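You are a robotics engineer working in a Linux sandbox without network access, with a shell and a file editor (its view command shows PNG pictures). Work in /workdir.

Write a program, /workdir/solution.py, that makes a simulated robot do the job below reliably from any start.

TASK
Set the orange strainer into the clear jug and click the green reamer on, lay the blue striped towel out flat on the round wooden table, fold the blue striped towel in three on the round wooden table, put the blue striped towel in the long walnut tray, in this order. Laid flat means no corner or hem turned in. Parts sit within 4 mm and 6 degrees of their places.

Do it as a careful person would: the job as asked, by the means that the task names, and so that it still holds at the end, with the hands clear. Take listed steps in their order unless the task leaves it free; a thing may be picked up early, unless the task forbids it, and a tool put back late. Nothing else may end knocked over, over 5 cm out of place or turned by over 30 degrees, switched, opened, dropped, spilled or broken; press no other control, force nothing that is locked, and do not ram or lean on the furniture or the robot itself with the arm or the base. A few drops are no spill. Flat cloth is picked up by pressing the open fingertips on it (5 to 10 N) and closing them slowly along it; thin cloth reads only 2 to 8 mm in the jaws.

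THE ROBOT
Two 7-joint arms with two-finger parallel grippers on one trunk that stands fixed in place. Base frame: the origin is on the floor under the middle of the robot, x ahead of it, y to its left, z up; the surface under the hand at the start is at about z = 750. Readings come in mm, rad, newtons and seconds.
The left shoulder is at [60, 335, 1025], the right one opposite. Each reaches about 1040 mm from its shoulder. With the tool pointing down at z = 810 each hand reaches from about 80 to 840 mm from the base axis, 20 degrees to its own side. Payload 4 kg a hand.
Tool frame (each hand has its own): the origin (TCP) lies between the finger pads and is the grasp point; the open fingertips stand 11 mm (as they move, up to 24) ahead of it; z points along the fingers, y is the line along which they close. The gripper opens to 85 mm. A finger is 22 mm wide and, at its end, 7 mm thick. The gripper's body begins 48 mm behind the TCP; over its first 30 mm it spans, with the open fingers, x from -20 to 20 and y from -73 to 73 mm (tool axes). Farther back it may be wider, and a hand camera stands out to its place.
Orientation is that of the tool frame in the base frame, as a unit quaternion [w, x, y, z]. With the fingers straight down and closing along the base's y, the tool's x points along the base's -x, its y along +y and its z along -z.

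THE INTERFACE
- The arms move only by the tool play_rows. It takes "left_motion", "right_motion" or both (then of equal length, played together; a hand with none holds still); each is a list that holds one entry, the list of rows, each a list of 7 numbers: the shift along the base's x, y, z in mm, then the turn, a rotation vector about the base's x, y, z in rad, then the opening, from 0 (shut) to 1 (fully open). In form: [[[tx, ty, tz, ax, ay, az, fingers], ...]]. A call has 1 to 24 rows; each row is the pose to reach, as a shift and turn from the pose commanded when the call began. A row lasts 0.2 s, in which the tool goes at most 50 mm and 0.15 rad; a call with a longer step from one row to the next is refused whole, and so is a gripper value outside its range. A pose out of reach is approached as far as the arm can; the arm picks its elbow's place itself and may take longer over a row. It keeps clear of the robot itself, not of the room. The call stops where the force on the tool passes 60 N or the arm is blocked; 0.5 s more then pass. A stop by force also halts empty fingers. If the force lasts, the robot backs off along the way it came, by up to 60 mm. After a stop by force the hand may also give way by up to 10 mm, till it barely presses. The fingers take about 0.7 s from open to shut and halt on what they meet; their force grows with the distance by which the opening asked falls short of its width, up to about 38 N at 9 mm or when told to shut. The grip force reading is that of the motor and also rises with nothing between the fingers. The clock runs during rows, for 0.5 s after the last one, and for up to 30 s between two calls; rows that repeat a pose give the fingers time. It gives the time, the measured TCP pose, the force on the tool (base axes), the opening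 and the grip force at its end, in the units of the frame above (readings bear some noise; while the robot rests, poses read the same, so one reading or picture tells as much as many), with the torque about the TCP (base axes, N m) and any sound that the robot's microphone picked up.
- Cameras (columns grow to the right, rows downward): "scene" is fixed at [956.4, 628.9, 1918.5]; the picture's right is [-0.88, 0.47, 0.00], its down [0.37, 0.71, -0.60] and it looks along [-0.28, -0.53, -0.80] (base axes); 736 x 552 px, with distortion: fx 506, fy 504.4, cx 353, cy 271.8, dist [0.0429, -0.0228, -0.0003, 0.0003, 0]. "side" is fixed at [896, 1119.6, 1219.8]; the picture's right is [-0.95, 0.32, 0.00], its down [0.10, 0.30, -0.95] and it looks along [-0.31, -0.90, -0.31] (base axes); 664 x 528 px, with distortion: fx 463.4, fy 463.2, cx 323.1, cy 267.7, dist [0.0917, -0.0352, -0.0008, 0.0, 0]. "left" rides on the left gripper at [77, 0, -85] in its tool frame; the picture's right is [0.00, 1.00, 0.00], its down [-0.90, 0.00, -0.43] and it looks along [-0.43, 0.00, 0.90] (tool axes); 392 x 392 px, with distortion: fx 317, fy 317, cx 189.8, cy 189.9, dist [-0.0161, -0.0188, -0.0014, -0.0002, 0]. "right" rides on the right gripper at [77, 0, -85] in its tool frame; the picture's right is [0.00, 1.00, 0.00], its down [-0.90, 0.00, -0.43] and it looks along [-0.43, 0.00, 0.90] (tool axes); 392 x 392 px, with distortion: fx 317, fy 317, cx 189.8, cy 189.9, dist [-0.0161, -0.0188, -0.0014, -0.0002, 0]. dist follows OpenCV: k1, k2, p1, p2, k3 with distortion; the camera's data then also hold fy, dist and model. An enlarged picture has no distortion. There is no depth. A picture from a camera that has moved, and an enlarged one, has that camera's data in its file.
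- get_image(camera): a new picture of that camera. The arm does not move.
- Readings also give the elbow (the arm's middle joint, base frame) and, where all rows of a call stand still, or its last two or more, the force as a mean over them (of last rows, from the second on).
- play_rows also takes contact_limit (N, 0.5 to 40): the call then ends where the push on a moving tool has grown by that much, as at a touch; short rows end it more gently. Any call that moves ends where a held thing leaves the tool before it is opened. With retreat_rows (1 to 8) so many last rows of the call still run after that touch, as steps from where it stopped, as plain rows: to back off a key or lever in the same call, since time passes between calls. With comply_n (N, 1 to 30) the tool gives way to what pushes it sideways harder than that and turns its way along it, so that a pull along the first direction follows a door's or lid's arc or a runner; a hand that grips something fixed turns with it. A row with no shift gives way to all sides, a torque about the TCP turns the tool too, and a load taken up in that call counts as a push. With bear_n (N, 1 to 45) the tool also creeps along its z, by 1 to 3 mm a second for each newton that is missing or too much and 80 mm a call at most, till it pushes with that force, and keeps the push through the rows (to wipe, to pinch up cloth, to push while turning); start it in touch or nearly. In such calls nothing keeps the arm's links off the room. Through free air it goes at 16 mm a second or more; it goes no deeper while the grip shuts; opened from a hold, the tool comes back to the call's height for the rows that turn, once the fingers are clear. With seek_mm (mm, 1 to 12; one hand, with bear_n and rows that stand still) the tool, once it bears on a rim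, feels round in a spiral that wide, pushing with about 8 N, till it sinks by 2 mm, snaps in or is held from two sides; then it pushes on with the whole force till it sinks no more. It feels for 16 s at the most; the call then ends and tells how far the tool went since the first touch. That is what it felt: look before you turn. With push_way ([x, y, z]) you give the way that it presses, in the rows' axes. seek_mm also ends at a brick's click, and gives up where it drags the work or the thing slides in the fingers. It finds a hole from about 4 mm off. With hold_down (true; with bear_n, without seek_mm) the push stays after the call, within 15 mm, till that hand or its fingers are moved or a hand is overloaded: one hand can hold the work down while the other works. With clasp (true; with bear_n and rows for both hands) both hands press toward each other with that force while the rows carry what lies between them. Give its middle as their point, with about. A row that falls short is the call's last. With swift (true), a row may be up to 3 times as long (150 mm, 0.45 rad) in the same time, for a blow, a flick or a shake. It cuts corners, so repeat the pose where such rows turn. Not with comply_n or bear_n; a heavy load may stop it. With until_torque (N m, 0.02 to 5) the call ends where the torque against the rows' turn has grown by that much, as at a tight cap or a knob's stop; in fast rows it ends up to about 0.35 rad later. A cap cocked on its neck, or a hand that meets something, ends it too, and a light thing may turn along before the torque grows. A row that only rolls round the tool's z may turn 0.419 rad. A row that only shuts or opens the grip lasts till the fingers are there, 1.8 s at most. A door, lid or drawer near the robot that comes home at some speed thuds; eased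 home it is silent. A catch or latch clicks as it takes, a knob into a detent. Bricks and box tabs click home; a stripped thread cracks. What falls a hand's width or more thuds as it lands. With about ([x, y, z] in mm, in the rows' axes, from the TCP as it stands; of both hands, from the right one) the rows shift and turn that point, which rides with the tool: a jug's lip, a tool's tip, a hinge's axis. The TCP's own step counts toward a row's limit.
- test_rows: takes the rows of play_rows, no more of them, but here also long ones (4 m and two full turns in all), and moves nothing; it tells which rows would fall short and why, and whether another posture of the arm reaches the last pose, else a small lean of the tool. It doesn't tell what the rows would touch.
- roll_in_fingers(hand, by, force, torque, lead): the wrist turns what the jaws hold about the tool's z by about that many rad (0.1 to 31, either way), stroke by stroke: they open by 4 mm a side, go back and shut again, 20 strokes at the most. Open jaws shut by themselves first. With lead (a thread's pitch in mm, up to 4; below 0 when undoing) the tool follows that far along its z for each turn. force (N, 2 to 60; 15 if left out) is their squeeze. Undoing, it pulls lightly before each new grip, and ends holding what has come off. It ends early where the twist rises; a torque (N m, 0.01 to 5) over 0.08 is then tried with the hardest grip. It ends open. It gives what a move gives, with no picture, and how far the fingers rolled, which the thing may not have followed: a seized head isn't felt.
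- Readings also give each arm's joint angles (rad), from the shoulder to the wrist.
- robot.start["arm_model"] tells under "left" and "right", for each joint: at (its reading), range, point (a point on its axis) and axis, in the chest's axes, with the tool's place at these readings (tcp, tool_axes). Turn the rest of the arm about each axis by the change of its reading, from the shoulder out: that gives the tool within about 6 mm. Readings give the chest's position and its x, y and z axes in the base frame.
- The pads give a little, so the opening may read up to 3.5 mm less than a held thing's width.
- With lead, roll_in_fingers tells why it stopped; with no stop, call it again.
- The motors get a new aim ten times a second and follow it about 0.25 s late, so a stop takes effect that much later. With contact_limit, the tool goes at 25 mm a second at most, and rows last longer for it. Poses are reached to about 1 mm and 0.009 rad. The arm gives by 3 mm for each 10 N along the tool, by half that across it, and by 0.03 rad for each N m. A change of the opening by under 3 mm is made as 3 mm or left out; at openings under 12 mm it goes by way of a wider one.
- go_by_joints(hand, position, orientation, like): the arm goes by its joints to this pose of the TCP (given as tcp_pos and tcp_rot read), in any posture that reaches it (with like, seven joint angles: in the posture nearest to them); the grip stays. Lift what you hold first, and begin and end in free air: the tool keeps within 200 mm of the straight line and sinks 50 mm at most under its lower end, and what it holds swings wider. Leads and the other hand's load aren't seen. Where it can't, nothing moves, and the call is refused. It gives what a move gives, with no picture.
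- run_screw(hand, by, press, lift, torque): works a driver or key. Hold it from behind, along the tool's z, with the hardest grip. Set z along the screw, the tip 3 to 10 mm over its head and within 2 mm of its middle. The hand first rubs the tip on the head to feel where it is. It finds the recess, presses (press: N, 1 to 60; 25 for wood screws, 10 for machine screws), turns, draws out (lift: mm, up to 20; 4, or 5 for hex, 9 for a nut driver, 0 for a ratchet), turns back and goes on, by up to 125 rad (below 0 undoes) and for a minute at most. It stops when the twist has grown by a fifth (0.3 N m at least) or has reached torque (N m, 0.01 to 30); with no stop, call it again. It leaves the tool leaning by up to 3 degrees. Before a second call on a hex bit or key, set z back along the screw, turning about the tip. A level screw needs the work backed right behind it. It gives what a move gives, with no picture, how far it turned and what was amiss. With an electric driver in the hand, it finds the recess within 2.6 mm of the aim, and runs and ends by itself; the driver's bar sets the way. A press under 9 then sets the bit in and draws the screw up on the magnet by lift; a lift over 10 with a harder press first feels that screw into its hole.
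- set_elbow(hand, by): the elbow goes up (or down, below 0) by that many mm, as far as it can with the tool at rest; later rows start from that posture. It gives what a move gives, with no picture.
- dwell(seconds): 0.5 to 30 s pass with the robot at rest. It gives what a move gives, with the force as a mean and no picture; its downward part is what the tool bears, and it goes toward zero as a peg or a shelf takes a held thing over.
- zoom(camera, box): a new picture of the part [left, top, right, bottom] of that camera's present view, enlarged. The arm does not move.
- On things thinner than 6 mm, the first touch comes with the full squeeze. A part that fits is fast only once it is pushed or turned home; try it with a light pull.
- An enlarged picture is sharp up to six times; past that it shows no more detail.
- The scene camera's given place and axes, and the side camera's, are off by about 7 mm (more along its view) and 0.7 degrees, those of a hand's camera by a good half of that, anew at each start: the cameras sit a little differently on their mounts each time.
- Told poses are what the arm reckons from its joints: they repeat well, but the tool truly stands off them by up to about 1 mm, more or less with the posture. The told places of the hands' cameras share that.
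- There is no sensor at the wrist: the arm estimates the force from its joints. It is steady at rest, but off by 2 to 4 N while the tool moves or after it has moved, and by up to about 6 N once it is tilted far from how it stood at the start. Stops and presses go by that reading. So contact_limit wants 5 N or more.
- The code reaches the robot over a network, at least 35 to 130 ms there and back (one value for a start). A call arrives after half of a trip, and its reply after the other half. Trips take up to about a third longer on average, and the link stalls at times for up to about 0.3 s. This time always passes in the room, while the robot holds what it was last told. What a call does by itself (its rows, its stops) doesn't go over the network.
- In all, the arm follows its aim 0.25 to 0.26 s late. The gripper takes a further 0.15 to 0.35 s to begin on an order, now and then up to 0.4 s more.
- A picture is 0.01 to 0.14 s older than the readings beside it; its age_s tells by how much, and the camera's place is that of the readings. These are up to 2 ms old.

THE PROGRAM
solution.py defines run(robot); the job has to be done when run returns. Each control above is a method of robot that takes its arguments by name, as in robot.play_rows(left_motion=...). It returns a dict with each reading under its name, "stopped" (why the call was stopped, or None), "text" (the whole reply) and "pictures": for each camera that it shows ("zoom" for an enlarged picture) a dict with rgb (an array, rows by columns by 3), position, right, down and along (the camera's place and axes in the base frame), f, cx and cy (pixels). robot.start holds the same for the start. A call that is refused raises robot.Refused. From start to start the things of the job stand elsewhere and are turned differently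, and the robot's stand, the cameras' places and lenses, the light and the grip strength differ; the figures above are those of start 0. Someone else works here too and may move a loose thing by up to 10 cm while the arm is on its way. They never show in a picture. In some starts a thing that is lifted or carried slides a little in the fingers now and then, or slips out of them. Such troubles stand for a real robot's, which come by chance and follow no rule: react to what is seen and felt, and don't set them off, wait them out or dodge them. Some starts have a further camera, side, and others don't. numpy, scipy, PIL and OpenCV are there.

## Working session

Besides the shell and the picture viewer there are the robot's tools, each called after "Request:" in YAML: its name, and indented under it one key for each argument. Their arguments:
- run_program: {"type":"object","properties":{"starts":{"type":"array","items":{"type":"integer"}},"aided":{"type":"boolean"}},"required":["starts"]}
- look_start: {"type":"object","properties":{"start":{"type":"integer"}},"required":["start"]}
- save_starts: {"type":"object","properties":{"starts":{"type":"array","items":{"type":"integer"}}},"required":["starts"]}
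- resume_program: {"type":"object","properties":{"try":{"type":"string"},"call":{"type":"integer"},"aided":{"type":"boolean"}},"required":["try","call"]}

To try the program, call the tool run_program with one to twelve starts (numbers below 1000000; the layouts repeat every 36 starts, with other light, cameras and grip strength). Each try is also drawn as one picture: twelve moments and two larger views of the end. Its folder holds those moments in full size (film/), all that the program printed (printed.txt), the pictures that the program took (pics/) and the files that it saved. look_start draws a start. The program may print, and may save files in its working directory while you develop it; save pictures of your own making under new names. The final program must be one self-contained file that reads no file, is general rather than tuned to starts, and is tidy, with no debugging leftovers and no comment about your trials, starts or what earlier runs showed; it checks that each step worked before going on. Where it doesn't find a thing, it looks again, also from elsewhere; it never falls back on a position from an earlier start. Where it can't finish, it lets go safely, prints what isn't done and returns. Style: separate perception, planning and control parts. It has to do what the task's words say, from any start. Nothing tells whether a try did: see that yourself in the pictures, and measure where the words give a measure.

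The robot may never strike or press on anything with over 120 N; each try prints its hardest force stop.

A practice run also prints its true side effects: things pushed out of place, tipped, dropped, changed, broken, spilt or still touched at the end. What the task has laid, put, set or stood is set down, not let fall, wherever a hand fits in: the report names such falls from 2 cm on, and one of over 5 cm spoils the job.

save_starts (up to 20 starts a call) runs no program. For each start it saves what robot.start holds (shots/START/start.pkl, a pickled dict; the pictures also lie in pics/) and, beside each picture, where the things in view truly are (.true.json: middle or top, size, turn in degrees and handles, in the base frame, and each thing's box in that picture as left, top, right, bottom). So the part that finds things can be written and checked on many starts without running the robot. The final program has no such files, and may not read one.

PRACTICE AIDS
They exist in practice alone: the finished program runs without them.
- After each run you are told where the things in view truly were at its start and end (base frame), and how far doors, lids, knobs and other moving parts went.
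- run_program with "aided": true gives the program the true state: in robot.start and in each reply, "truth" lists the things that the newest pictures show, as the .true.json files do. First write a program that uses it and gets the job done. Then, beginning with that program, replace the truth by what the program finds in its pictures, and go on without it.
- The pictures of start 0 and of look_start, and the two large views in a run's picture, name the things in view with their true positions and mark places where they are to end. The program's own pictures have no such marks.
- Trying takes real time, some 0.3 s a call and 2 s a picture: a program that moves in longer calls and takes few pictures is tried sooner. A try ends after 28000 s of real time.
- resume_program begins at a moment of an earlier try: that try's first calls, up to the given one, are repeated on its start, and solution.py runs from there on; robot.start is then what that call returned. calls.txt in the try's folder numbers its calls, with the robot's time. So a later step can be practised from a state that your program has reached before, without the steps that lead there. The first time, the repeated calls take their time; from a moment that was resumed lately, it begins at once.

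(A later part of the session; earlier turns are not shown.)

```bash
cd /workdir; for s in 336 342; do grep -B1 -A18 ">> fold" runs/076_start$s/log.txt | cut -c1-200 | head -18; done; ls runs/076_start333/pics | tr '\n' ' '; grep -n "## shape [12] " -B3 runs/076_start333/log.txt | cut -c1-100
```

```text
## shape 3 A0.968 446x299 q441x293/12/76 h[293, 297] d0.000 cut 0 [([382, -521], 1, 1), ([815, -524], -1, 1), ([815, -231], 1, 1), ([380, -231], -1, 1)] 
>> fold call 107 t232
>> pinch call 107 t232
    108  238.7 n14 | l [575.  115.2 985.5] F[-2.2 -0.7 -0.3] w67.3 g0 s-12 J32,37 | r [ 532.4 -435.1 1070.7] F[ 0.8  0.6 -0.2] w66.1 g0 s-0 J-12,24
    109  242.2 n14 | l [ 665.6 -241.4  803.9] F[-1.6  0.1 -0.8] w45.2 g0 s-3 J42,71 | r [ 668.1 -508.4  801.6] F[-1.3 -0.4  1.1] w44.8 g0 s8 J-12,57
    110  244.6 n9 | l [ 664.4 -241.8  776.7] F[-1.6  1.6  4.5] w45.2 g0 s-2 J42,73 | r [ 668.5 -508.6  773.3] F[-2.8 -1.3  7.2] w45.2 g1 s7 J-12,59
    111  250.2 n1 | l [ 664.7 -242.4  777.2] F[-1.5  1.3  5.5] w13.3 g0 s-3 J42,73 | r [ 669.1 -509.2  775.8] F[-2.5 -1.5  9.8] w10.6 g2 s7 J-12,59
    112  251.0 n1 | l [ 664.4 -242.   777.3] F[-1.9  1.5  4.4] w13.3 g0 s-2 J42,73 | r [ 668.9 -509.2  775.8] F[-1.5 -1.9  5.9] w10.6 g1 s7 J-12,59
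    113  256.6 n1 | l [ 664.5 -242.1  776.9] F[-1.3  2.5  5. ] w2.7 g4 s-2 J42,73 | r [ 669.2 -508.8  775.6] F[-0.2 -1.6  4.8] w2.7 g5 s7 J-12,59
    114  258.2 n3 | l [ 664.6 -241.5  797.9] F[-2.1  1.4 -0.8] w1.9 g37 s-2 J41,71 | r [ 667.8 -508.4  796.8] F[-3.2  1.1  0.7] w2.7 g5 s7 J-12,57
    115  262.6 n18 | l [ 384.8 -239.8  798.1] F[0.  1.1 0.4] w1.9 g36 s-4 J65,47 | r [ 387.6 -506.   797.3] F[-2.5 -0.9 -1.1] w2.7 g4 s3 J-23,32
>> let_go call 115 t263
    116  263.4 n1 | l [ 385.  -239.3  788.5] F[-0.3  0.3 -1. ] w1.9 g37 s-4 J65,48 | r [ 387.5 -506.2  786.2] F[-2.5 -1.5 -0.6] w2.7 g5 s3 J-23,33
    117  265.5 n5 | l [ 384.8 -239.6  788.8] F[-0.9  1.1 -1.4] w61.9 g0 s-4 J65,48 | r [ 387.7 -506.3  786.5] F[-1.9 -1.  -0.4] w61.9 g0 s4 J-23,33
    118  266.7 n3 | l [ 375.7 -226.2  845.1] F[-0.5  1.  -0.6] w61.9 g0 s-5 J66,41 | r [ 387.9 -506.6  846.1] F[-1.  -1.9  0.9] w61.9 g0 s4 J-21,25
    119  271.5 n13 | l [438.4 125.3 985.9] F[-1.5  1.9 -0.4] w75.2 g0 s-7 J42,20 | r [ 406.2 -437.8 1080.9] F[-0.9 -0.1 -0.9] w74.9 g0 s0 J-15,7
    120  274.5 n12 | l [ 489.5  445.7 1023.9] F[-3.3  0.8 -0.9] w84.0 g0 s-14 J7,21 | r [ 412.8 -377.8 1200.5] F[-1.9 -1.2  2.4] w84.0 g0 s1 J-13,-12
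    122  276.9 n8 | r [ 295.7 -410.  1191.3] F[-2.1 -1.   1.1] w84.0 g0 s-34 J-6,-28
## shape 3 A0.963 444x298 q439x294/9/74 h[292, 291] d0.000 cut 0 [([376, -467], 1, 0), ([814, -479], -1, 1), ([817, -189], 1, 1), ([381, -183], -1, 1)] 
>> fold call 108 t233
>> pinch call 108 t233
    109  238.8 n15 | l [565.7 171.1 990. ] F[1.8 1.6 0.4] w70.9 g0 s8 J11,33 | r [ 518.  -378.9 1082. ] F[-0.9  0.6  0.6] w68.4 g0 s3 J-1,20
    110  242.6 n15 | l [ 668.  -196.1  804.4] F[-0.1  3.1  0.6] w45.6 g0 s25 J30,73 | r [ 667.3 -461.6  800.7] F[-0.6  0.2  0.1] w46.4 g0 s14 J-3,56
    111  244.9 n9 | l [ 669.  -196.4  775.7] F[-0.6  2.   4.6] w46.0 g1 s25 J30,75 | r [ 667.9 -461.4  772.9] F[-2.4  0.5  9.1] w46.8 g2 s14 J-3,58
    112  245.7 n1 | l [ 669.1 -196.4  775.6] F[-1.   1.9  6.9] w46.0 g1 s25 J29,75
    113  251.2 n1 | l [ 670.1 -197.4  778. ] F[0.4 1.5 7.8] w12.7 g0 s25 J30,75 | r [ 669.5 -462.   775.8] F[-1.6 -0.2 10.9] w11.6 g0 s14 J-3,58
    114  252.0 n1 | l [ 670.1 -197.3  778.1] F[0.4 0.9 6.2] w12.7 g0 s25 J30,75 | r [ 669.2 -461.9  775.8] F[ 0.3 -0.1  5.6] w12.0 g0 s14 J-3,58
    115  257.6 n1 | l [ 669.3 -197.1  778. ] F[0.7 1.3 6.4] w2.9 g6 s25 J30,75 | r [ 669.1 -461.5  775.6] F[0.3 0.1 5.6] w2.9 g12 s14 J-3,58
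    116  258.7 n3 | l [ 668.9 -195.8  797.9] F[ 1.1  1.8 -1.2] w2.3 g4 s25 J30,74 | r [ 667.2 -461.4  797. ] F[-0.4 -0.2 -2.3] w2.9 g11 s14 J-3,56
    117  262.9 n18 | l [ 388.3 -193.   796.9] F[0.4 2.1 0.7] w2.3 g4 s14 J42,47 | r [ 387.1 -458.6  796.1] F[ 0.4 -0.2  0.2] w2.9 g11 s8 J-7,30
>> let_go call 117 t263
    118  263.6 n1 | l [ 388.2 -192.5  788.8] F[0.1 2.1 1.4] w2.3 g4 s14 J42,48 | r [ 386.9 -459.   785.9] F[0.2 1.2 2.4] w2.9 g12 s8 J-8,32
    119  266.4 n5 | l [ 388.6 -193.   788.9] F[-0.2  2.3  0.9] w62.4 g0 s14 J42,48 | r [ 386.7 -458.9  786. ] F[0.5 1.2 2.1] w62.4 g0 s8 J-8,32
    120  267.5 n3 | l [ 385.3 -179.3  846.3] F[ 0.7  2.1 -0.3] w62.4 g0 s15 J40,41 | r [ 387.3 -457.1  846.1] F[ 0.7  0.1 -0.5] w62.4 g0 s8 J-3,24
    121  272.2 n13 | l [444.5 163.8 988.4] F[ 0.5 -1.  -0.5] w75.1 g0 s2 J21,18 | r [ 407.2 -387.4 1086.9] F[ 0.2 -0.4 -0.4] w75.1 g0 s2 J3,6
    122  275.4 n12 | l [ 489.6  445.5 1024.1] F[ 1.7 -0.6  0.5] w85.2 g0 s-4 J-7,20 | r [ 413.1 -331.  1198.6] F[ 2.1  1.  -0.4] w84.4 g0 s-3 J8,-13
000_left.json 000_left.png 000_right.json 000_right.png 000_scene.json 000_scene.png 000_side.json 000_side.png 007_right.json 007_right.png 010_right.json 010_right.png 012_right.json 012_right.png 015_right.json 015_right.png 017_right.json 017_right.png 021_right.json 021_right.png 024_right.json 024_right.png 026_right.json 026_right.png 029_right.json 029_right.png 033_right.json 033_right.png 040_right.json 040_right.png 052_right.json 052_right.png 054_right.json 054_right.png 058_right.json 058_right.png 063_right.json 063_right.png 065_right.json 065_right.png 069_right.json 069_right.png 076_right.json 076_right.png 087_right.json 087_right.png 090_right.json 090_right.png 099_right.json 099_right.png 101_right.json 101_right.png 104_right.json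 104_right.png 106_right.json 106_right.png 120_right.json 120_right.png 123_right.json 123_right.png 139_left.json 139_left.png 141_left.json 141_left.png 157_left.json 157_left.png 159_left.json 159_left.png 167_right.json 167_right.png 169_right.json 169_right.png 171_right.json 171_right.png 174_right.json 174_right.png 189_left.json 189_left.png 191_left.json 191_left.png 200_left.json 200_left.png 202_left.json 202_left.png 220_right.json 220_right.png 222_right.json 222_right.png 239_right.json 239_right.png 241_right.json 241_right.png 247_right.json 247_right.png 249_right.json 249_right.png 267_right.json 267_right.png 269_right.json 269_right.png 284_right.json 284_right.png 286_right.json 286_right.png 300_right.json 300_right.png 312_right.json 312_right.png 314_right.json 314_right.png 316_right.json 316_right.png 99-   parts j [620.9 -98.2 754. ] s [620.9 -98.2 804. ] r [621.2 -97.5 816. ] |  j0.23 s0.18 r0.50 s
100-     81  177.9 n10 | r [ 569.7 -322.5 1200.7] F[-0.2 -0.4  2.7] w85.1 g0 s-0 J2,9
101-     83  180.0 n6 | r [ 401.  -322.1 1178.5] F[2.7 0.5 2.3] w85.1 g0 s2 J2,-24
102:## shape 1 A0.151 156x185 q125x159/31/55 h[134] d0.767 cut 0 [([545, -282], -1, 0), ([607, -330]
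--
115-     94  205.2 n3 | r [ 907.8 -327.   835.9] F[0.  0.8 2.2] w62.1 g0 s-1 J1,65
116-     95  208.9 n13 | r [ 629.7 -321.9 1200. ] F[-1.   0.7  2.8] w85.1 g0 s-1 J1,18
117-     97  211.7 n6 | r [ 447.5 -322.3 1173.6] F[-1.2 -0.7  3. ] w85.1 g0 s1 J1,-18
118:## shape 2 A0.516 443x210 q409x199/79/86 h[146] d0.221 cut 0 [([527, -313], 1, 0), ([566, -319],
```

```bash
cd /workdir && wc -l src/*.py && cat src/00_head.py src/22_towel.py
```

```text
  115 src/00_head.py
  113 src/20_camera.py
  190 src/21_things.py
  246 src/22_towel.py
  301 src/30_planning.py
  161 src/40_control.py
  130 src/50_base.py
  250 src/52_press.py
  458 src/54_towel.py
 1964 total
"""Assemble the citrus press, then flatten the striped towel, fold it in three and put it in the tray.

The file has four parts: perception (pictures to places and shapes), planning (places to hand
poses and paths), control (paths to robot calls) and the task steps, which join them.
Lengths are in mm and angles in degrees, in the robot's base frame.
"""
import re
from contextlib import contextmanager, suppress
from dataclasses import dataclass, replace
from functools import partial
from itertools import permutations

import cv2
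import numpy as np
from scipy.ndimage import gaussian_filter1d, map_coordinates
from scipy.optimize import least_squares
from scipy.signal import fftconvolve
from scipy.spatial.distance import cdist
from scipy.spatial.transform import Rotation

HANDS = ("left", "right")
OTHER = {"left": "right", "right": "left"}
SIDE = {"left": 1, "right": -1}
UP = np.array([0.0, 0.0, 1.0])

# Sizes of the things.
TABLE_Z, TABLE_RADIUS = 750.0, 505.0
TOWEL_LENGTH, TOWEL_WIDTH, CLOTH_THICKNESS = 450.0, 300.0, 2.5
TOWEL_AREA, THIRD = TOWEL_LENGTH * TOWEL_WIDTH, TOWEL_LENGTH / 3
TRAYS = {"press tray": dict(size=(180.0, 180.0), height=12.0, wall=4.0),
         "walnut tray": dict(size=(370.0, 220.0), height=25.0, wall=5.0)}

# Sizes of a hand, in its tool frame.
FULL_OPENING = 85.0
FINGERTIP = 24.0
WRIST = 309.6
CAMERA_PLACE = np.array([77.0, 0.0, -85.0])
CAMERA_AXIS = np.array([-0.43, 0.0, 0.903])


class StepFailed(Exception):
    """A step did not go as planned; it may be tried anew after a fresh look."""


class NoWay(StepFailed):
    """No pose serves for a step, which therefore was not begun."""


class Slipped(StepFailed):
    """What a hand held has left it."""


def vec(*values):
    return np.array(values, float)


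def norm(v):
    return np.linalg.norm(v, axis=-1)


def unit(v):
    return np.asarray(v, float) / max(norm(v), 1e-9)


def direction(angle):
    return np.stack([np.cos(np.radians(angle)), np.sin(np.radians(angle))], axis=-1)


def angle_of(v):
    return np.degrees(np.arctan2(v[..., 1], v[..., 0]))


def left_of(v):
    return np.stack([-v[..., 1], v[..., 0]], axis=-1)


def wrap(angle, period=360.0):
    return (angle + period / 2) % period - period / 2


def at_height(place, z):
    return vec(place[0], place[1], z)


@dataclass
class Block:
    """An upright prism with rounded corners. With a wall it is a tray, whose floor is as thick as that wall."""
    centre: np.ndarray
    size: tuple
    angle: float
    top: float
    rounding: float = 15.0
    wall: float = 0.0

    @staticmethod
    def cylinder(centre, radius, top):
        return Block(np.asarray(centre[:2], float), (2 * radius, 2 * radius), 0.0, top, radius)

    def local(self, points):
        axis, offset = direction(self.angle), points[..., :2] - self.centre
        return np.stack([offset @ axis, offset @ left_of(axis)], axis=-1)

    def gap_in_plan(self, points):
        """Distance of points from the footprint, below zero inside it."""
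        excess = np.abs(self.local(points)) - (np.array(self.size) / 2 - self.rounding)
        return norm(np.maximum(excess, 0)) + np.minimum(excess.max(axis=-1), 0) - self.rounding

    def gap(self, points):
        """Distance of points from the prism or, of a tray, from its wall."""
        aside, above = self.gap_in_plan(points), points[..., 2] - self.top
        if self.wall:
            aside = np.maximum(aside, -aside - self.wall)
        return np.hypot(np.maximum(aside, 0), np.maximum(above, 0)) + np.minimum(np.maximum(aside, above), 0)


# ---------------------------------------------------------------- the towel

def blueness(image):
    red, blue = blur(image[..., 0], 0.8), blur(image[..., 2], 0.8)
    return (blue - red) / (blue + red + 20)


def towel_mask(image, shown, on_wood, cell):
    """Cells with towel in one top view: its blue stripes, and what is pale on the wood right beside them."""
    tone = blueness(image)
    blue = (tone > 0.17) & (image[..., 2] > 60) & shown
    blue = cv2.morphologyEx(blue.astype(np.uint8), cv2.MORPH_OPEN, np.ones((3, 3), np.uint8)) > 0
    away = distance_to(blue) * cell
    between = distance_to(away > 12) * cell > 12
    stripes, around = between & (away > 3), shown & (away > 20) & (away < 60)
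    if stripes.sum() * cell ** 2 < 200 or not around.any():
        return np.zeros_like(blue)
    white, wood = np.median(tone[stripes]), np.percentile(tone[around], 35)
    bright = image.mean(axis=2) > 0.5 * np.median(image[stripes])
    pale = (tone > (white + wood) / 2) & bright & (away < 14) & on_wood
    return blue | between | pale


@dataclass
class Corner:
    """A convex corner of the towel's outline; its short hem is to the left of `inward` if `hem_side` is 1."""
    place: np.ndarray
    inward: np.ndarray
    hem_side: int
    hemmed: bool
    turning: float
    index: int

    def heading(self, from_hem):
        """The direction at an angle from the short hem, counted over the cloth."""
        return float(angle_of(self.inward)) + self.hem_side * (45 - from_hem)


@dataclass
class Hem:
    """A stretch of the outline that runs across the stripes; seen from inside, `left` is its left end."""
    left: np.ndarray
    right: np.ndarray
    inward_left: np.ndarray
    inward_right: np.ndarray
    length: float
    square_ends: int
    waviness: float

    @property
    def middle(self):
        return (self.left + self.right) / 2

    @property
    def inward(self):
        return unit(self.inward_left + self.inward_right)


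class TowelShape:
    """The towel as it lies, from the outline that all given views agree on."""

    def __init__(self, views, centre, z, pale_tray):
        self.grid = Grid(np.asarray(centre, float), 450.0, 1.0, z)
        on_wood = pale_tray.gap_in_plan(self.grid.places()) > 5
        drawn = [self.grid.draw(view) for view in views]
        shown = np.any([seen for _, seen in drawn], axis=0)
        agreed = np.all([towel_mask(image, seen, on_wood, 1.0) | ~seen for image, seen in drawn], axis=0)
        mask = blur(agreed & shown, 1.5) > 0.5
        mask = largest_patch(distance_to(distance_to(mask) > 7) > 7)
        if mask.sum() < 4000:
            raise StepFailed("the towel is not in view")
        contour = max(cv2.findContours(mask.astype(np.uint8), cv2.RETR_EXTERNAL, cv2.CHAIN_APPROX_NONE)[0], key=len)
        self.mask = cv2.drawContours(np.zeros(mask.shape, np.uint8), [contour], 0, 1, -1) > 0
        self.area = float(self.mask.sum())
        self.centre = self.grid.place(np.argwhere(self.mask).mean(axis=0))
        self.outline = even_outline(self.grid.place(contour[:, 0, ::-1]))
        self.cut = self.grid.sample(distance_to(~shown), self.outline) < 4
        inner = distance_to(~self.mask) > 5
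        self.slopes = [gradient(blueness(image)) * (seen & inner) for image, seen in drawn]
        field = sum(slope ** 2 for slope in self.slopes)
        self.stripes = blur(field.real, 9) + 1j * blur(field.imag, 9)
        before = self.outline - np.roll(self.outline, 18, axis=0)
        self.turning = wrap(angle_of(np.roll(before, -18, axis=0)) - angle_of(before))
        self.corners = self._find_corners()

    def stripe_angle(self, places):
        return np.degrees(np.angle(self.grid.sample(self.stripes, np.atleast_2d(places)))) / 2 + 90

    def _stretch(self, index, first, last):
        return self.outline[(index + np.arange(min(first, last), max(first, last) + 1)) % len(self.outline)]

    def _find_corners(self):
        peaks = (self.turning > 36) & np.all([self.turning >= np.roll(self.turning, k) for k in range(-14, 15)], axis=0)
        return [self._describe_corner(index) for index in np.flatnonzero(peaks) if not self.cut[index]]

    def _describe_corner(self, index):
        place = self.outline[index]
        sides = [fit_line(self._stretch(index, 8 * sign, 45 * sign), place) for sign in (1, -1)]
        (p, u, rough_u), (q, v, rough_v) = sides
        spread = float((angle_of(v) - angle_of(u)) % 360)
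        if 50 < spread < 130:
            crossing = p + u * np.linalg.solve(np.column_stack([u, -v]), q - p)[0]
            place = crossing if norm(crossing - place) < 8 else place
        inward = direction(angle_of(u) + spread / 2)
        stripes = wrap(self.stripe_angle(place + 30 * inward)[0] - angle_of(inward), 180)
        hemmed = abs(spread - 90) < 15 and abs(abs(stripes) - 45) < 15 and max(rough_u, rough_v) < 1.5
        return Corner(place, inward, 1 if stripes < 0 else -1, hemmed, float(self.turning[index]), int(index))

    def _hem_between(self, first, second):
        run, chord = (second.index - first.index) % len(self.outline), norm(second.place - first.place)
        if not 110 < chord < TOWEL_WIDTH + 30 or run > chord + 150:
            return None
        points = self._stretch(first.index, 10, run - 10)
        tangents = (points[20:] - points[:-20]) / 20
        crossing = self.stripe_angle(points[10:-10] + 14 * left_of(tangents)) - angle_of(tangents)
        across = np.abs(wrap(crossing, 180)) > 62
        length = across.sum() + 40.0
        offsets = np.abs((points - first.place) @ left_of(second.place - first.place)) / chord
        if length < 0.7 * chord or np.median(offsets) > 0.1 * chord or min(across[:10].mean(), across[-10:].mean()) < 0.5:
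            return None
        return Hem(first.place, second.place, unit(left_of(tangents[0])), unit(left_of(tangents[-1])),
                   min(max(length, chord), run), int(first.hemmed) + int(second.hemmed), float(offsets.max()))

    def hems(self):
        """The longest stretches from corner to corner that run across the stripes, but for pleats in them."""
        found, used = [], set()
        pairs = sorted(permutations(self.corners, 2), key=lambda pair: -norm(pair[0].place - pair[1].place))
        for first, second in pairs:
            hem = None if first.index in used or second.index in used else self._hem_between(first, second)
            if hem:
                found.append(hem)
                run = (second.index - first.index) % len(self.outline)
                used |= set((first.index + np.arange(run + 1)) % len(self.outline))
        return found

    def rectangle(self):
        """The smallest rectangle round the towel; its first side is the one along the stripes."""
        centre, size, angle = cv2.minAreaRect(self.outline.astype(np.float32))
        stripes = np.degrees(np.angle(self.stripes[self.mask].sum())) / 2 + 90
        if abs(wrap(angle - stripes, 180)) > 45:
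            size, angle = size[::-1], angle + 90
        return Block(np.array(centre), size, wrap(angle, 180), self.grid.z, 0.0)

    def disorder(self, end=None):
        """The share of the area whose stripes run askew; with `end`, of those only the ones toward that side."""
        places = self.grid.places()[distance_to(~self.mask) > 8]
        askew = np.abs(wrap(self.stripe_angle(places) - self.rectangle().angle, 180)) > 15
        return float(np.mean(askew if end is None else askew & ((places - self.centre) @ end > 0)))

    def has_seam(self):
        """Whether, along a third of a folded towel, the edge of a layer breaks the stripes well inside its top face."""
        box = self.rectangle()
        across, along = np.meshgrid(*(np.arange(margin - size / 2, size / 2 - margin)
                                      for size, margin in zip(box.size, (32, 15))))
        places = box.centre + across[..., None] * direction(box.angle) + along[..., None] * direction(box.angle + 90)
        ratios = []
        for slope in self.slopes:
            slope = self.grid.sample(slope, places) * np.exp(-1j * np.radians(box.angle))
            breaks = cv2.GaussianBlur(slope.real ** 2, (0, 0), 1.5, sigmaY=10)
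            ratios.append(breaks.max(axis=1) / max(np.mean(slope.imag ** 2), 1e-9))
        return np.mean(np.max(ratios, axis=0) > 0.22) > 0.35

    def farthest_from(self, place):
        """The outline's farthest point from a place, as a corner."""
        index = int(np.argmax(norm(self.outline - place[:2])))
        if self.cut[index]:
            raise StepFailed("the end of the towel is not in view")
        return self._describe_corner(index)


def ideal_corners(shape):
    """Where the four straight sides meet that fit the outline best, anticlockwise; None if there are no such sides."""
    box = shape.rectangle()
    local, lines = box.local(shape.outline), []
    for quarter in range(4):
        normal = direction(90.0 * quarter)
        depth, width = box.size[quarter % 2] / 2, box.size[1 - quarter % 2] / 2
        near = local[(local @ normal > depth - 45) & (np.abs(local @ left_of(normal)) < width - 30)]
        if len(near) < width:
            return None
        line = np.polyfit(near @ left_of(normal), near @ normal, 1)
        for _ in range(3):
            kept = near[near @ normal > np.polyval(line, near @ left_of(normal)) - 2]
            line = np.polyfit(kept @ left_of(normal), kept @ normal, 1)
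        lines.append((normal - line[0] * left_of(normal), line[1]))
    corners = np.array([np.linalg.solve([a, b], [p, q]) for (a, p), (b, q) in zip(lines, lines[1:] + lines[:1])])
    return box.centre + corners @ vec(direction(box.angle), direction(box.angle + 90))


def is_nearly_flat(shape, most_gap=24.0):
    """Whether the outline's sides have their full lengths, and it nowhere stays inside of them by more than a gap."""
    corners = ideal_corners(shape)
    if corners is None or shape.cut.any():
        return False
    sides = np.roll(corners, -1, axis=0) - corners
    border = (corners + np.linspace(0, 1, 60)[:, None, None] * sides).reshape(-1, 2)
    return (cdist(border, shape.outline).min(axis=1).max() < most_gap
            and all(norm(sides) > vec(TOWEL_LENGTH, TOWEL_WIDTH, TOWEL_LENGTH, TOWEL_WIDTH) - 15))


def bluntest_corner(shape):
    """Of a nearly flat towel, the corner most short of its place: that place, its own, and the way inward."""
    corners = ideal_corners(shape)
    gaps = cdist(corners, shape.outline)
    worst = np.argmax(gaps.min(axis=1))
    inward = unit(unit(corners[worst - 1] - corners[worst]) + unit(corners[worst - 3] - corners[worst]))
    return corners[worst], shape.outline[np.argmin(gaps[worst])], inward


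def ideal_hem(shape, near):
    """Of a nearly flat towel, the short hem nearest to a place, as it would lie with both corners open."""
    corners = ideal_corners(shape)
    first, second = min((corners[[3, 0]], corners[[1, 2]]), key=lambda ends: norm(ends.mean(axis=0) - near))
    inward = unit(left_of(second - first))
    return Hem(first, second, inward, inward, norm(second - first), 2, 0.0)


def is_flat(shape):
    """Whether the outline is the whole rectangle; a corner that is turned in shows as a blunt one."""
    return is_nearly_flat(shape, 14.5) and sum(corner.turning > 54 for corner in shape.corners) >= 4


def is_folded(shape):
    length, width = shape.rectangle().size
    return (not shape.cut.any() and THIRD - 15 < length < THIRD + 32 and TOWEL_WIDTH - 28 < width < TOWEL_WIDTH + 32
            and shape.area > 0.78 * length * width)


def even_outline(points):
    """A closed outline, smoothed, anticlockwise and with a point at every mm."""
    points = gaussian_filter1d(points, 1.5, axis=0, mode="wrap")
    if np.sum(left_of(points) * np.roll(points, -1, axis=0)) < 0:
        points = points[::-1]
    points = np.vstack([points, points[:1]])
    run = np.concatenate([[0], np.cumsum(norm(np.diff(points, axis=0)))])
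    return np.stack([np.interp(np.arange(0, run[-1]), run, column) for column in points.T], axis=-1)


def fit_line(points, origin):
    """Middle, direction away from the origin, and roughness of a row of points."""
    middle = points.mean(axis=0)
    along = np.linalg.svd(points - middle, full_matrices=False)[2][0]
    along = along if along @ (middle - origin) > 0 else -along
    return middle, along, float(np.std((points - middle) @ left_of(along)))
```

```bash
cd /workdir && cat src/54_towel.py
```

```text
PINCH_OPENING, PINCH_FORCE, PINCH_INSET = 46.0, 7.0, 20.0
HEM_BITE, HEM_BITE_INSET = 36.0, 14.0
GATHERED_OPENING, RELEASE_OPENING = 13.0, 62.0
DIAGONAL = float(np.hypot(TOWEL_LENGTH, TOWEL_WIDTH))
DIAGONAL_ANGLE = float(np.degrees(np.arctan2(TOWEL_LENGTH, TOWEL_WIDTH)))  # from a short hem
HEM_SPAN = TOWEL_WIDTH - 2 * PINCH_INSET
HANGING_LENGTH = TOWEL_LENGTH - PINCH_INSET - PINCH_OPENING / 2  # of the cloth below fingers that hold a short hem
HEM_RELEASE_HEIGHT, HEM_LEAN, FARTHEST_HANG = 9.0, 50.0, 500
LAYING_SKEW = 2.5  # by which the hanging towel turns clockwise as it is laid
LANDING_SLANT = -6.5
TOWEL_STEPS = ["lay the towel out flat", "fold the towel in three", "put the towel in the tray"]
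STRIP_OPENING, STRIP_INSET, STRIP_STAGES = 70.0, 33.0, (46.0, 22.0)
STRIP_HANG = TOWEL_WIDTH - STRIP_INSET - STRIP_OPENING / 2
MOST_VAIN_TRIES, MOST_RELAYS, MOST_STOWINGS, MOST_FOLDS = 3, 7, 3, 3
MOST_DISORDER = 0.05


class TowelWork:
    """Flattens, folds and stows the towel."""

    def __init__(self, place):
        self.place, self.arms, self.planner = place, place.arms, place.planner
        self.lane = choose_lane(place.table_centre, self.planner.obstacles.values())
        self.expected, self.let_go_at = self.lane.at(200), None
        self.to_diagonal = {}  # for each hand, the angle from its heading to the diagonal from the corner it holds
        self.done, self.was_flat, self.is_neat = 0, False, False
        self.relays, self.folds, self.stowings = 0, 0, 0
        self.vain_tries, self.touch_ups, self.loosened_to = 0, [], None

    # ---------------------------------------------------------------- looking

    def shape_in(self, views, target):
        return TowelShape(views, target, self.planner.surface(target) + 2, self.planner.obstacles["press tray"])

    def observe(self):
        """The towel's shape from two slants, so that no glare hides a hem."""
        target, back = self.expected, at_height(self.lane.axis, 0)
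        for distance in (560, 640, 640):
            views = [self.place.look("right", target - back * shift, distance, self.lane.angle, slant)
                     for shift, slant in ((0, 0), (60, 16))]
            shape = self.shape_in(views, target)
            if not shape.cut.any():
                break
            target = at_height((shape.centre + shape.outline[shape.cut].mean(axis=0)) / 2, TABLE_Z)
        return shape

    def observe_near(self, hand, target):
        """The part of the towel round a target, seen by one hand while the other holds on."""
        views = [self.place.look(hand, target, 300, self.planner.bearing(hand, target), slant) for slant in (-6, 14)]
        return self.shape_in(views, target)

    # ---------------------------------------------------------------- gripping and letting go

    def pinch(self, grips, stages=(GATHERED_OPENING,)):
        """Presses the open fingertips on the cloth, shuts them by stages and lifts the cloth a little."""
        self.place.travel({hand: altered(grip, (0, 0, 28)) for hand, grip in grips.items()})
        self.arms.press_down(grips, PINCH_FORCE)
        for opening in stages:
            self.arms.set_opening(grips, opening)
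            excess = {hand: self.arms.force(hand)[2] - PINCH_FORCE * (opening != stages[-1]) for hand in grips}
            self.arms.move({hand: altered(self.arms.pose[hand], (0, 0, 0.5 * GIVE * excess[hand])) for hand in grips})
        self.arms.set_opening(grips, 0.0)
        self.arms.shift(grips, (0, 0, 25), SLOW)
        if not all(self.arms.holds(hand) for hand in grips):
            raise StepFailed("a pinch missed the cloth")

    def let_go(self, hands, height=6.0):
        """Lowers what the hands hold to just over the table, opens them and draws them back off it."""
        z = max(self.planner.surface(self.arms.pose[hand]) for hand in hands) + height
        low = {hand: fingertips_at(self.arms.pose[hand], z) for hand in hands}
        self.arms.move(low, SLOW)
        opened = {hand: altered(pose, opening=RELEASE_OPENING) for hand, pose in low.items()}
        raised = {hand: max(pose, fingertips_at(pose, z), key=lambda p: p[HEIGHT]) for hand, pose in opened.items()}
        self.arms.move(raised, rest=4)
        self.arms.move({hand: altered(pose, 25 * UP - 35 * tool_axes(pose)[:, 2]) for hand, pose in raised.items()}, 20)
        self.let_go_at = np.mean([pose[:2] for pose in low.values()], axis=0)

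    def pinch_corner(self, hand, corner, best=None):
        """Pinches a corner across its short hem, of the two ways round rather that nearer to the heading `best`.

        With none given, it is the way that lets the wrist hold the diagonal toward the other hand.
        """
        across = near_axis(corner.heading(0), 15)
        best = corner.heading(90) + 90 * SIDE[hand] if best is None else best
        grip = self.place.choose(hand, self.planner.presses(
            hand, corner.place + PINCH_INSET * np.sqrt(2) * corner.inward, PINCH_OPENING,
            lambda yaw: across(yaw) + 2.0 * (np.abs(wrap(yaw - best)) > 90)))
        self.pinch({hand: grip})
        self.to_diagonal[hand] = corner.heading(DIAGONAL_ANGLE) - grip[YAW]

    def hem_grips(self, hem):
        """Pinches at the two ends of a hem that close across it, the left hand's at the end more to the left."""
        along = unit(hem.right - hem.left)
        ends = [(hem.left, along, hem.inward_left), (hem.right, -along, hem.inward_right)]
        ends.sort(key=lambda end: -end[0] @ left_of(self.lane.axis))
        choices = {}
        for hand, (corner, along, inward) in zip(HANDS, ends):
            across = near_axis(angle_of(left_of(unit(inward + 0.25 * along))), 25)
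            choices[hand] = self.planner.presses(
                hand, corner + PINCH_INSET * (along + inward), PINCH_OPENING,
                lambda yaw: across(yaw) + (hand == "left") * (direction(yaw) @ along < 0))
        return self.planner.best_pair(choices)

    def held_line(self):
        return (self.arms.pose["left"] - self.arms.pose["right"])[:2]

    def carry_between(self, stations, span, across, to_line=None, lean=None, slants=()):
        """Carries the cloth between both hands through stations, with the line between them turned to `across`.

        The fingers' faces come to lie along that line, or at the angles `to_line`, and may end with a given lean.
        At the first stations the line may rise toward the left hand, by the angles `slants`.
        """
        start, line = (self.arms.pose["left"] + self.arms.pose["right"])[PLACE] / 2, self.held_line()
        turn = wrap(across - angle_of(line))
        middles = [start + (stations[0] - start) * share for share in (0.25, 0.5, 0.75)] + list(stations)
        shares = [0.25, 0.5, 0.75] + [1.0] * len(stations)
        halves = [at_height(level * direction(angle_of(line) + share * turn), rise)
                  * (norm(line) + share * (span - norm(line))) / 2
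                  for share, (level, rise) in zip(shares, direction(vec(0, 0, 0, *slants, *[0] * len(stations))))]
        waypoints = {}
        for hand in HANDS:
            pose, inward = self.arms.pose[hand], across + 180 * (hand == "left")
            miss = inward - pose[YAW] - turn
            yaw = pose[YAW] + turn + (wrap(miss - to_line[hand]) if to_line else wrap(miss, 180))
            yaw = self.within_roll(hand, yaw, stations[-1] + SIDE[hand] * halves[-1])
            waypoints[hand] = [altered(pose, SIDE[hand] * half, place=middle, yaw=pose[YAW] + share * (yaw - pose[YAW]))
                               for middle, half, share in zip(middles, halves, shares)]
        if lean is not None:
            ends = self.planner.best_pair({hand: self.planner.leaning(waypoints[hand][-1], lean) for hand in HANDS})
            waypoints = {hand: waypoints[hand][:-1] + [ends[hand]] for hand in HANDS}
        self.place.carry(waypoints, keep_end=lean is not None)

    def within_roll(self, hand, yaw, place):
        bearing = self.planner.bearing(hand, place)
        return float(np.clip(yaw, bearing - 115, bearing + 115))

    # ---------------------------------------------------------------- laying flat

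    def loosen(self, hem):
        """Pulls a heap long by the middle of a hem. What look like its corners may be folds; those that trail are real."""
        end = self.lane.at(538 if hem.inward @ self.lane.axis < 0 else 0, -5, 25)
        if norm(end[:2] - hem.middle) < 150:
            raise NoWay("there is no room to pull the heap long")
        self.pinch({"right": self.place.choose("right", self.planner.presses(
            "right", hem.middle + HEM_BITE_INSET * hem.inward, HEM_BITE, near_axis(angle_of(hem.inward), 15)))})
        pose = self.arms.pose["right"]
        self.place.carry({"right": [altered(pose, place=0.6 * pose[PLACE] + 0.4 * end + 60 * UP),
                                    altered(pose, place=end)]}, 20)
        self.let_go(["right"])
        self.expected, self.loosened_to = self.lane.at(260), end[:2]

    def take_any_corner(self, shape):
        """Pinches the best of the corners that the right hand reaches; one that was just held comes last."""
        def merit(corner):
            just_held = self.let_go_at is not None and norm(corner.place - self.let_go_at) < 120
            return norm(corner.place - shape.centre) + 60 * corner.hemmed - 300 * just_held

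        for corner in sorted(shape.corners, key=merit, reverse=True):
            with suppress(NoWay):
                return self.pinch_corner("right", corner)
        raise StepFailed("no corner of the towel is in reach")

    def draw_out(self):
        """Hangs the towel from the right hand and drags it along the lane's diagonal; returns the way it trails."""
        top, *way = [self.lane.at(*station) for station in (
            (45, 140, DIAGONAL + 25), (120, 100, DIAGONAL - 50), (535, -125, 20))]
        pose, trail = self.arms.pose["right"], unit((top - way[-1])[:2])
        hanging = altered(pose, place=top, yaw=self.within_roll(
            "right", wrap(angle_of(trail) - self.to_diagonal["right"]), way[-1]))
        self.place.carry({"right": [altered(pose, place=(pose[PLACE] + top) / 2), hanging]})
        self.shake("right")
        self.place.carry({"right": [altered(hanging, place=station) for station in way]})
        return trail

    def shake(self, hand):
        pose = self.arms.pose[hand]
        strokes = [altered(pose, (0, 0, rise)) for rise in (-60, -60, 10, 10, -60, -60, 10, 10, 0)]
        self.arms.move({hand: strokes}, step=100, swift=True, rest=3)

    def find_opposite_corner(self):
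        """Draws the towel out, and anew if need be, till the corner opposite the held one trails open."""
        for attempt in range(3):
            trail, held = self.draw_out(), self.arms.pose["right"][:2]
            corner = self.observe_near("left", at_height(held + trail * 450, TABLE_Z)).farthest_from(held)
            if norm(corner.place - held) > 400 and (corner.hemmed or attempt == 2):
                return corner
            self.place.travel({"left": self.place.rest_pose("left")})
        raise StepFailed("the towel has not come open")

    def spread(self, most):
        """Draws the hands apart till the cloth between them is taut, and eases it again."""
        line = self.held_line()
        apart = unit(line) * max(most - norm(line), 1) / 2
        if self.arms.move({hand: altered(self.arms.pose[hand], SIDE[hand] * apart) for hand in HANDS},
                          step=5, contact_limit=5):
            return norm(self.held_line()) - 14
        return norm(self.held_line()) - 4

    def lay_doubled(self):
        """Lays the towel down doubled along the held diagonal, so that its two other corners lie open."""
        across = self.lane.angle + 90
        self.carry_between([self.lane.at(335, -15, 310)], norm(self.held_line()) - 5, across, to_line=self.to_diagonal)
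        span = self.spread(490)
        self.carry_between([self.lane.at(325, -15, 270), self.lane.at(50, -15, 25)], span, across,
                           to_line=self.to_diagonal)

    def find_other_end(self, hand, held):
        """The free corner of the short hem that runs outward from a held corner of the doubled towel."""
        expected = held + 270 * direction(self.lane.angle + SIDE[hand] * (90 - DIAGONAL_ANGLE))
        for corner in sorted(self.observe_near(hand, at_height(expected, TABLE_Z)).corners,
                             key=lambda corner: norm(corner.place - expected)):
            if 215 < norm(held - corner.place) < 320 and abs(wrap(corner.heading(0) - angle_of(held - corner.place))) < 25:
                return corner
        raise StepFailed("the other end of the short hem was not found")

    def open_from_heap(self, shape):
        """Goes from one corner to the opposite one, then to both ends of a short hem, and lays the towel out."""
        self.take_any_corner(shape)
        corner = self.find_opposite_corner()
        self.pinch_corner("left", corner)
        self.lay_doubled()
        free = "right" if corner.hem_side > 0 else "left"  # the other hand's short hem has come to lie on top
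        self.let_go([free])
        self.pinch_corner(free, self.find_other_end(free, self.arms.pose[OTHER[free]][:2]), self.lane.angle)
        self.lay_outward()

    def lay_hem(self, stations, way, slants=()):
        span = np.clip(norm(self.held_line()), HEM_SPAN - 8, HEM_SPAN + 15)
        slope, end = np.tan(np.radians(LAYING_SKEW)), stations[-1][0]
        self.carry_between([self.lane.at(along, left + slope * (along - end), height) for along, left, height in stations],
                           span, self.lane.angle + 90 + LAYING_SKEW, lean=way * HEM_LEAN * self.lane.axis, slants=slants)
        self.let_go(HANDS, HEM_RELEASE_HEIGHT)
        self.touch_ups = [partial(self.pull_straight, way=-way), self.stroke_corner_out, self.stroke_corner_out]

    def lay_outward(self):
        """Hangs the towel from the held short hem over the lane's near end and lays it away from the robot."""
        hang, end = HANGING_LENGTH, HANGING_LENGTH + 42
        self.lay_hem([(20, 0, hang + 45), (-20, 0, hang + 25), (50, 0, hang - 25), (260, 0, 175), (end - 40, 0, 50),
                      (end, 0, 38)], 1)

    def lay_inward(self):
        """Hangs the towel from the held short hem over the lane's far end and lays it toward the robot.

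        One low corner lands first, on a sideways sweep, and then the other; so each trails and is not rolled under.
        """
        hang = HANGING_LENGTH
        far = next(along for along in range(FARTHEST_HANG, 0, -10) if all(self.planner.reaches(
            hand, self.lane.at(along, 100 + SIDE[hand] * HEM_SPAN / 2, hang + 45 - 15 * SIDE[hand])) for hand in HANDS))
        end = np.clip(far - hang - 55, 5, 20)
        self.lay_hem([(far - 60, 60, hang + 55), (far, 100, hang + 45), (far - 55, 40, hang), (far - 110, 35, hang - 45),
                      (far - 280, 9, 175), (end + 40, 0, 50), (end, 0, 38)], -1, [LANDING_SLANT] * 4)

    def slide(self, spots, stroke, opening=20.0, heading_cost=np.zeros_like):
        """Presses on the cloth at a spot for each hand, and slides it along by a stroke."""
        choices = {hand: self.planner.strokes(hand, spot, stroke, opening, heading_cost) for hand, spot in spots.items()}
        presses = self.planner.best_pair(choices) if len(spots) == 2 else {
            hand: self.planner.best(hand, choices[hand], self.place.rest_pose(OTHER[hand]))[0] for hand in spots}
        self.place.travel({hand: altered(presses[hand], 45 * UP) if hand in spots else self.place.rest_pose(hand)
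                           for hand in HANDS})
        self.arms.press_down(presses, 5)
        self.arms.shift(spots, stroke, 8)
        self.arms.shift(spots, 40 * UP, 20)

    def pull_straight(self, shape, way):
        """Slides the towel under both hands by one short hem, which pulls out the ridges at the other."""
        outline = shape.rectangle()
        axis, (length, width) = direction(outline.angle), outline.size
        hem = outline.centre + way * (length / 2 - 24) * axis
        for inset, pull in ((25, 48), (50, 48), (50, 30)):
            with suppress(NoWay):
                return self.slide({hand: hem + SIDE[hand] * (width / 2 - inset) * left_of(axis) for hand in HANDS},
                                  way * pull * axis)
        raise NoWay("the hands do not reach the hem")

    def stroke_corner_out(self, shape):
        """Slides the corner that falls most short of its place out to that place."""
        if not is_nearly_flat(shape, 35.0):
            raise NoWay("more is amiss than a corner")
        ideal, actual, inward = bluntest_corner(shape)
        hand = "left" if (ideal - shape.centre) @ left_of(self.lane.axis) > 0 else "right"
        self.slide({hand: actual + 12 * inward}, ideal - actual - 2 * inward)

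    def choose_hem(self, shape):
        """The best short hem that both hands can pinch, with those pinches; the one that was held last comes last.

        It has to lie open, unless it is the trailing end of a heap that was just pulled long. Of a nearly flat
        towel it is the one with the bluntest corner, for a pinch may open a corner that is turned under.
        """
        def merit(hem):
            just_held = self.let_go_at is not None and norm(hem.middle - self.let_go_at) < 200
            return min(hem.length, TOWEL_WIDTH - 10) + 40 * hem.square_ends - 200 * just_held + 0.02 * hem.middle[0]

        hems = sorted(shape.hems(), key=merit, reverse=True)
        if is_nearly_flat(shape, 45.0):
            self.relays += 1
            hems.insert(0, ideal_hem(shape, bluntest_corner(shape)[0]))
        least_square_ends = 0 if shape.area > 0.8 * TOWEL_AREA else 2
        for hem in hems:
            lies_open = hem.length > TOWEL_WIDTH - 35 and hem.square_ends >= least_square_ends
            if lies_open or self.loosened_to is not None and norm(hem.middle - self.loosened_to) > 200:
                with suppress(NoWay):
                    return hem, self.hem_grips(hem)
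        return None, None

    def take_hem(self, grips):
        """Pinches both ends of a hem and draws out the pleats between them."""
        self.pinch(grips)
        self.loosened_to = None
        if norm(self.held_line()) < HEM_SPAN - 30:
            self.arms.shift(HANDS, (0, 0, 40), 20)
            if all(self.spread(HEM_SPAN - 10) < HEM_SPAN - 50 for _ in range(3)):
                raise StepFailed("what the hands hold is not one whole hem")

    def flatten_once(self, shape):
        """Does the next thing that opens the towel."""
        if shape.area > 0.87 * TOWEL_AREA:
            self.vain_tries = 0
            while self.touch_ups:
                with suppress(NoWay):
                    return self.touch_ups.pop(0)(shape)
        self.touch_ups = []
        hem, grips = self.choose_hem(shape) if self.vain_tries < MOST_VAIN_TRIES else (None, None)
        if hem:
            self.vain_tries += 1
            self.take_hem(grips)
            return self.lay_outward() if hem.inward @ self.lane.axis < 0 else self.lay_inward()
        self.vain_tries, self.loosened_to = 0, None
        if max(shape.rectangle().size) < 280:
            for hem in sorted(shape.hems(), key=lambda hem: hem.waviness - 3 * hem.square_ends):
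                with suppress(NoWay):
                    return self.loosen(hem)
        self.vain_tries = 1
        return self.open_from_heap(shape)

    # ---------------------------------------------------------------- folding and stowing

    def crease_grips(self, crease, axis, width):
        """Pinches across a crease, as near to its two ends as the hands get."""
        for inset in (PINCH_INSET, 32.0, 44.0):
            with suppress(NoWay):
                return self.planner.best_pair({hand: self.planner.presses(
                    hand, crease + SIDE[hand] * (width / 2 - inset) * left_of(axis), PINCH_OPENING,
                    near_axis(angle_of(axis) + 90, 20)) for hand in HANDS})
        raise NoWay("the hands do not reach the crease")

    def fold(self, outline):
        """Lifts the towel across its far third's crease and lays that crease on the near hem, in a zigzag."""
        axis, (length, width) = direction(outline.angle), outline.size
        crease = outline.centre + (length / 2 - THIRD) * axis
        self.pinch(self.crease_grips(crease, axis, width))
        arc = [(60, 52), (150, 82), (230, 42), (2 * THIRD - 20, 0)]
        self.place.carry_unturned([at_height(-back * axis, rise) for back, rise in arc], 20)
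        self.let_go(HANDS, 12.0)
        self.expected = at_height(outline.centre - THIRD * axis, TABLE_Z)

    def lift_folded(self, shape):
        """Hangs the folded towel from its neater end; returns the angle from that end's way to the hand's heading."""
        outline = shape.rectangle()
        end = min((side * left_of(direction(outline.angle)) for side in (1, -1)),
                  key=lambda end: shape.disorder(end) - 0.004 * end.sum())
        spot = outline.centre + (outline.size[1] / 2 - STRIP_INSET) * end
        self.pinch({"right": self.place.choose("right", self.planner.presses(
            "right", spot, STRIP_OPENING, near_axis(outline.angle, 8)))}, STRIP_STAGES)
        pose = self.arms.pose["right"]
        lifted = altered(pose, place=at_height(outline.centre + 30 * end, TABLE_Z + STRIP_HANG + 90))
        self.place.carry({"right": [altered(pose, (*(-30 * end), 110)), lifted]})
        return 90.0 * np.sign(wrap(pose[YAW] - angle_of(end)))

    def stow(self, shape):
        """Draws the hanging, folded towel in over the tray's near wall, which combs its layers, and pats it down."""
        to_heading = self.lift_folded(shape)
        tray = self.place.relocate_tray("walnut tray")
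        axis, wall, hang = direction(tray.angle), -tray.size[0] / 2, STRIP_HANG
        last = hang - TOWEL_WIDTH / 2 + 12
        stations = [(wall - 50, hang + 80), (wall - 50, hang + 10), (wall - 20, hang - 12), (wall + 50, hang - 55),
                    (wall + 165, hang - 140), (last - 25, 50), (last, 30)]
        way = [make_pose(at_height(tray.centre + along * axis, TABLE_Z + tray.wall + rise), tray.angle + to_heading,
                         opening=0.0) for along, rise in stations]
        way[-1] = self.place.choose("right", self.planner.leaning(way[-1], HEM_LEAN * axis))
        self.expected = at_height(tray.centre, TABLE_Z)
        self.place.carry({"right": way}, 24, keep_end=True)
        self.let_go(["right"], 10.0)
        with suppress(NoWay):
            self.slide({"right": tray.centre + (TOWEL_WIDTH / 2 - 20) * axis}, 10 * axis, 50.0, near_axis(tray.angle, 10))

    # ---------------------------------------------------------------- recovering

    def put_down_what_is_held(self):
        """Takes empty hands away and lays whatever is still held on the lane."""
        for hand in HANDS:
            if not self.arms.holds(hand):
                self.arms.set_opening([hand], max(RELEASE_OPENING, self.arms.pose[hand][OPENING]))
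                self.place.withdraw(hand)
        holding = [hand for hand in HANDS if self.arms.holds(hand)]
        if not holding:
            return
        if max(self.arms.pose[hand][HEIGHT] for hand in holding) > TABLE_Z + 60:
            half = min(norm(self.held_line()), 240) / 2 if len(holding) == 2 else 0
            self.place.carry({hand: [altered(self.arms.pose[hand], place=self.lane.at(along, SIDE[hand] * half, height))
                                     for along, height in ((40, 520), (330, 30))] for hand in holding})
        self.let_go(holding)

    # ---------------------------------------------------------------- the steps

    def lies_free(self, shape):
        """Whether the towel lies along the lane, on the table and clear of all things."""
        return (norm(shape.outline - self.place.table_centre).max() < TABLE_RADIUS + 2
                and abs(wrap(shape.rectangle().angle - self.lane.angle, 180)) < 20
                and all(block.gap_in_plan(shape.outline).min() > -2 for block in self.planner.obstacles.values()))

    def lies_in_tray(self, shape):
        return self.place.relocate_tray("walnut tray").gap_in_plan(shape.outline).max() < 0

    def next_step(self):
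        """Looks at the towel and does what is next; tells whether nothing was left to do."""
        shape = self.observe()
        self.expected = self.lane.at(200)
        if self.done and is_folded(shape) and (self.folds == MOST_FOLDS or not shape.has_seam()):
            self.done = 3 if self.stowings and self.lies_in_tray(shape) else 2
            self.is_neat = shape.disorder() < MOST_DISORDER and not shape.has_seam()
            if self.done == 3 and (self.is_neat or (self.stowings, self.folds) == (MOST_STOWINGS, MOST_FOLDS)):
                return True
            if self.stowings < MOST_STOWINGS:
                self.done, self.stowings = 2, self.stowings + 1
                self.stow(shape)
                return False
        if (is_flat(shape) or self.relays >= MOST_RELAYS and is_nearly_flat(shape)) and self.lies_free(shape):
            self.done, self.was_flat = 1, is_flat(shape)
            self.stowings, self.folds = 0, min(self.folds + 1, MOST_FOLDS)
            with suppress(NoWay):
                self.fold(shape.rectangle())
                return False
        if self.done and not is_nearly_flat(shape):
            self.touch_ups, self.vain_tries = [], MOST_VAIN_TRIES  # the creases of a folded towel would pass for hems
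        self.done = 0
        self.flatten_once(shape)
        return False

    def finish(self):
        """Does the three steps; returns those that are not done."""
        repeat_till_done(self.next_step, self.put_down_what_is_held, 70)
        flaws = [("turn out every corner before folding", self.done and not self.was_flat),
                 ("straighten the folded towel's top layer", self.done == 3 and not self.is_neat)]
        return [flaw for flaw, is_there in flaws if is_there] + TOWEL_STEPS[self.done:]


def run(robot):
    place = Workplace(robot)
    try:
        place.survey()
    except StepFailed as failure:
        print(f"Nothing is done: {failure}.")
        return
    undone = PressWork(place).finish() + TowelWork(place).finish()
    for hand in HANDS:
        with suppress(StepFailed):
            place.withdraw(hand)
    print("Not done: " + "; ".join(undone) + "." if undone else "All steps are done.")
```

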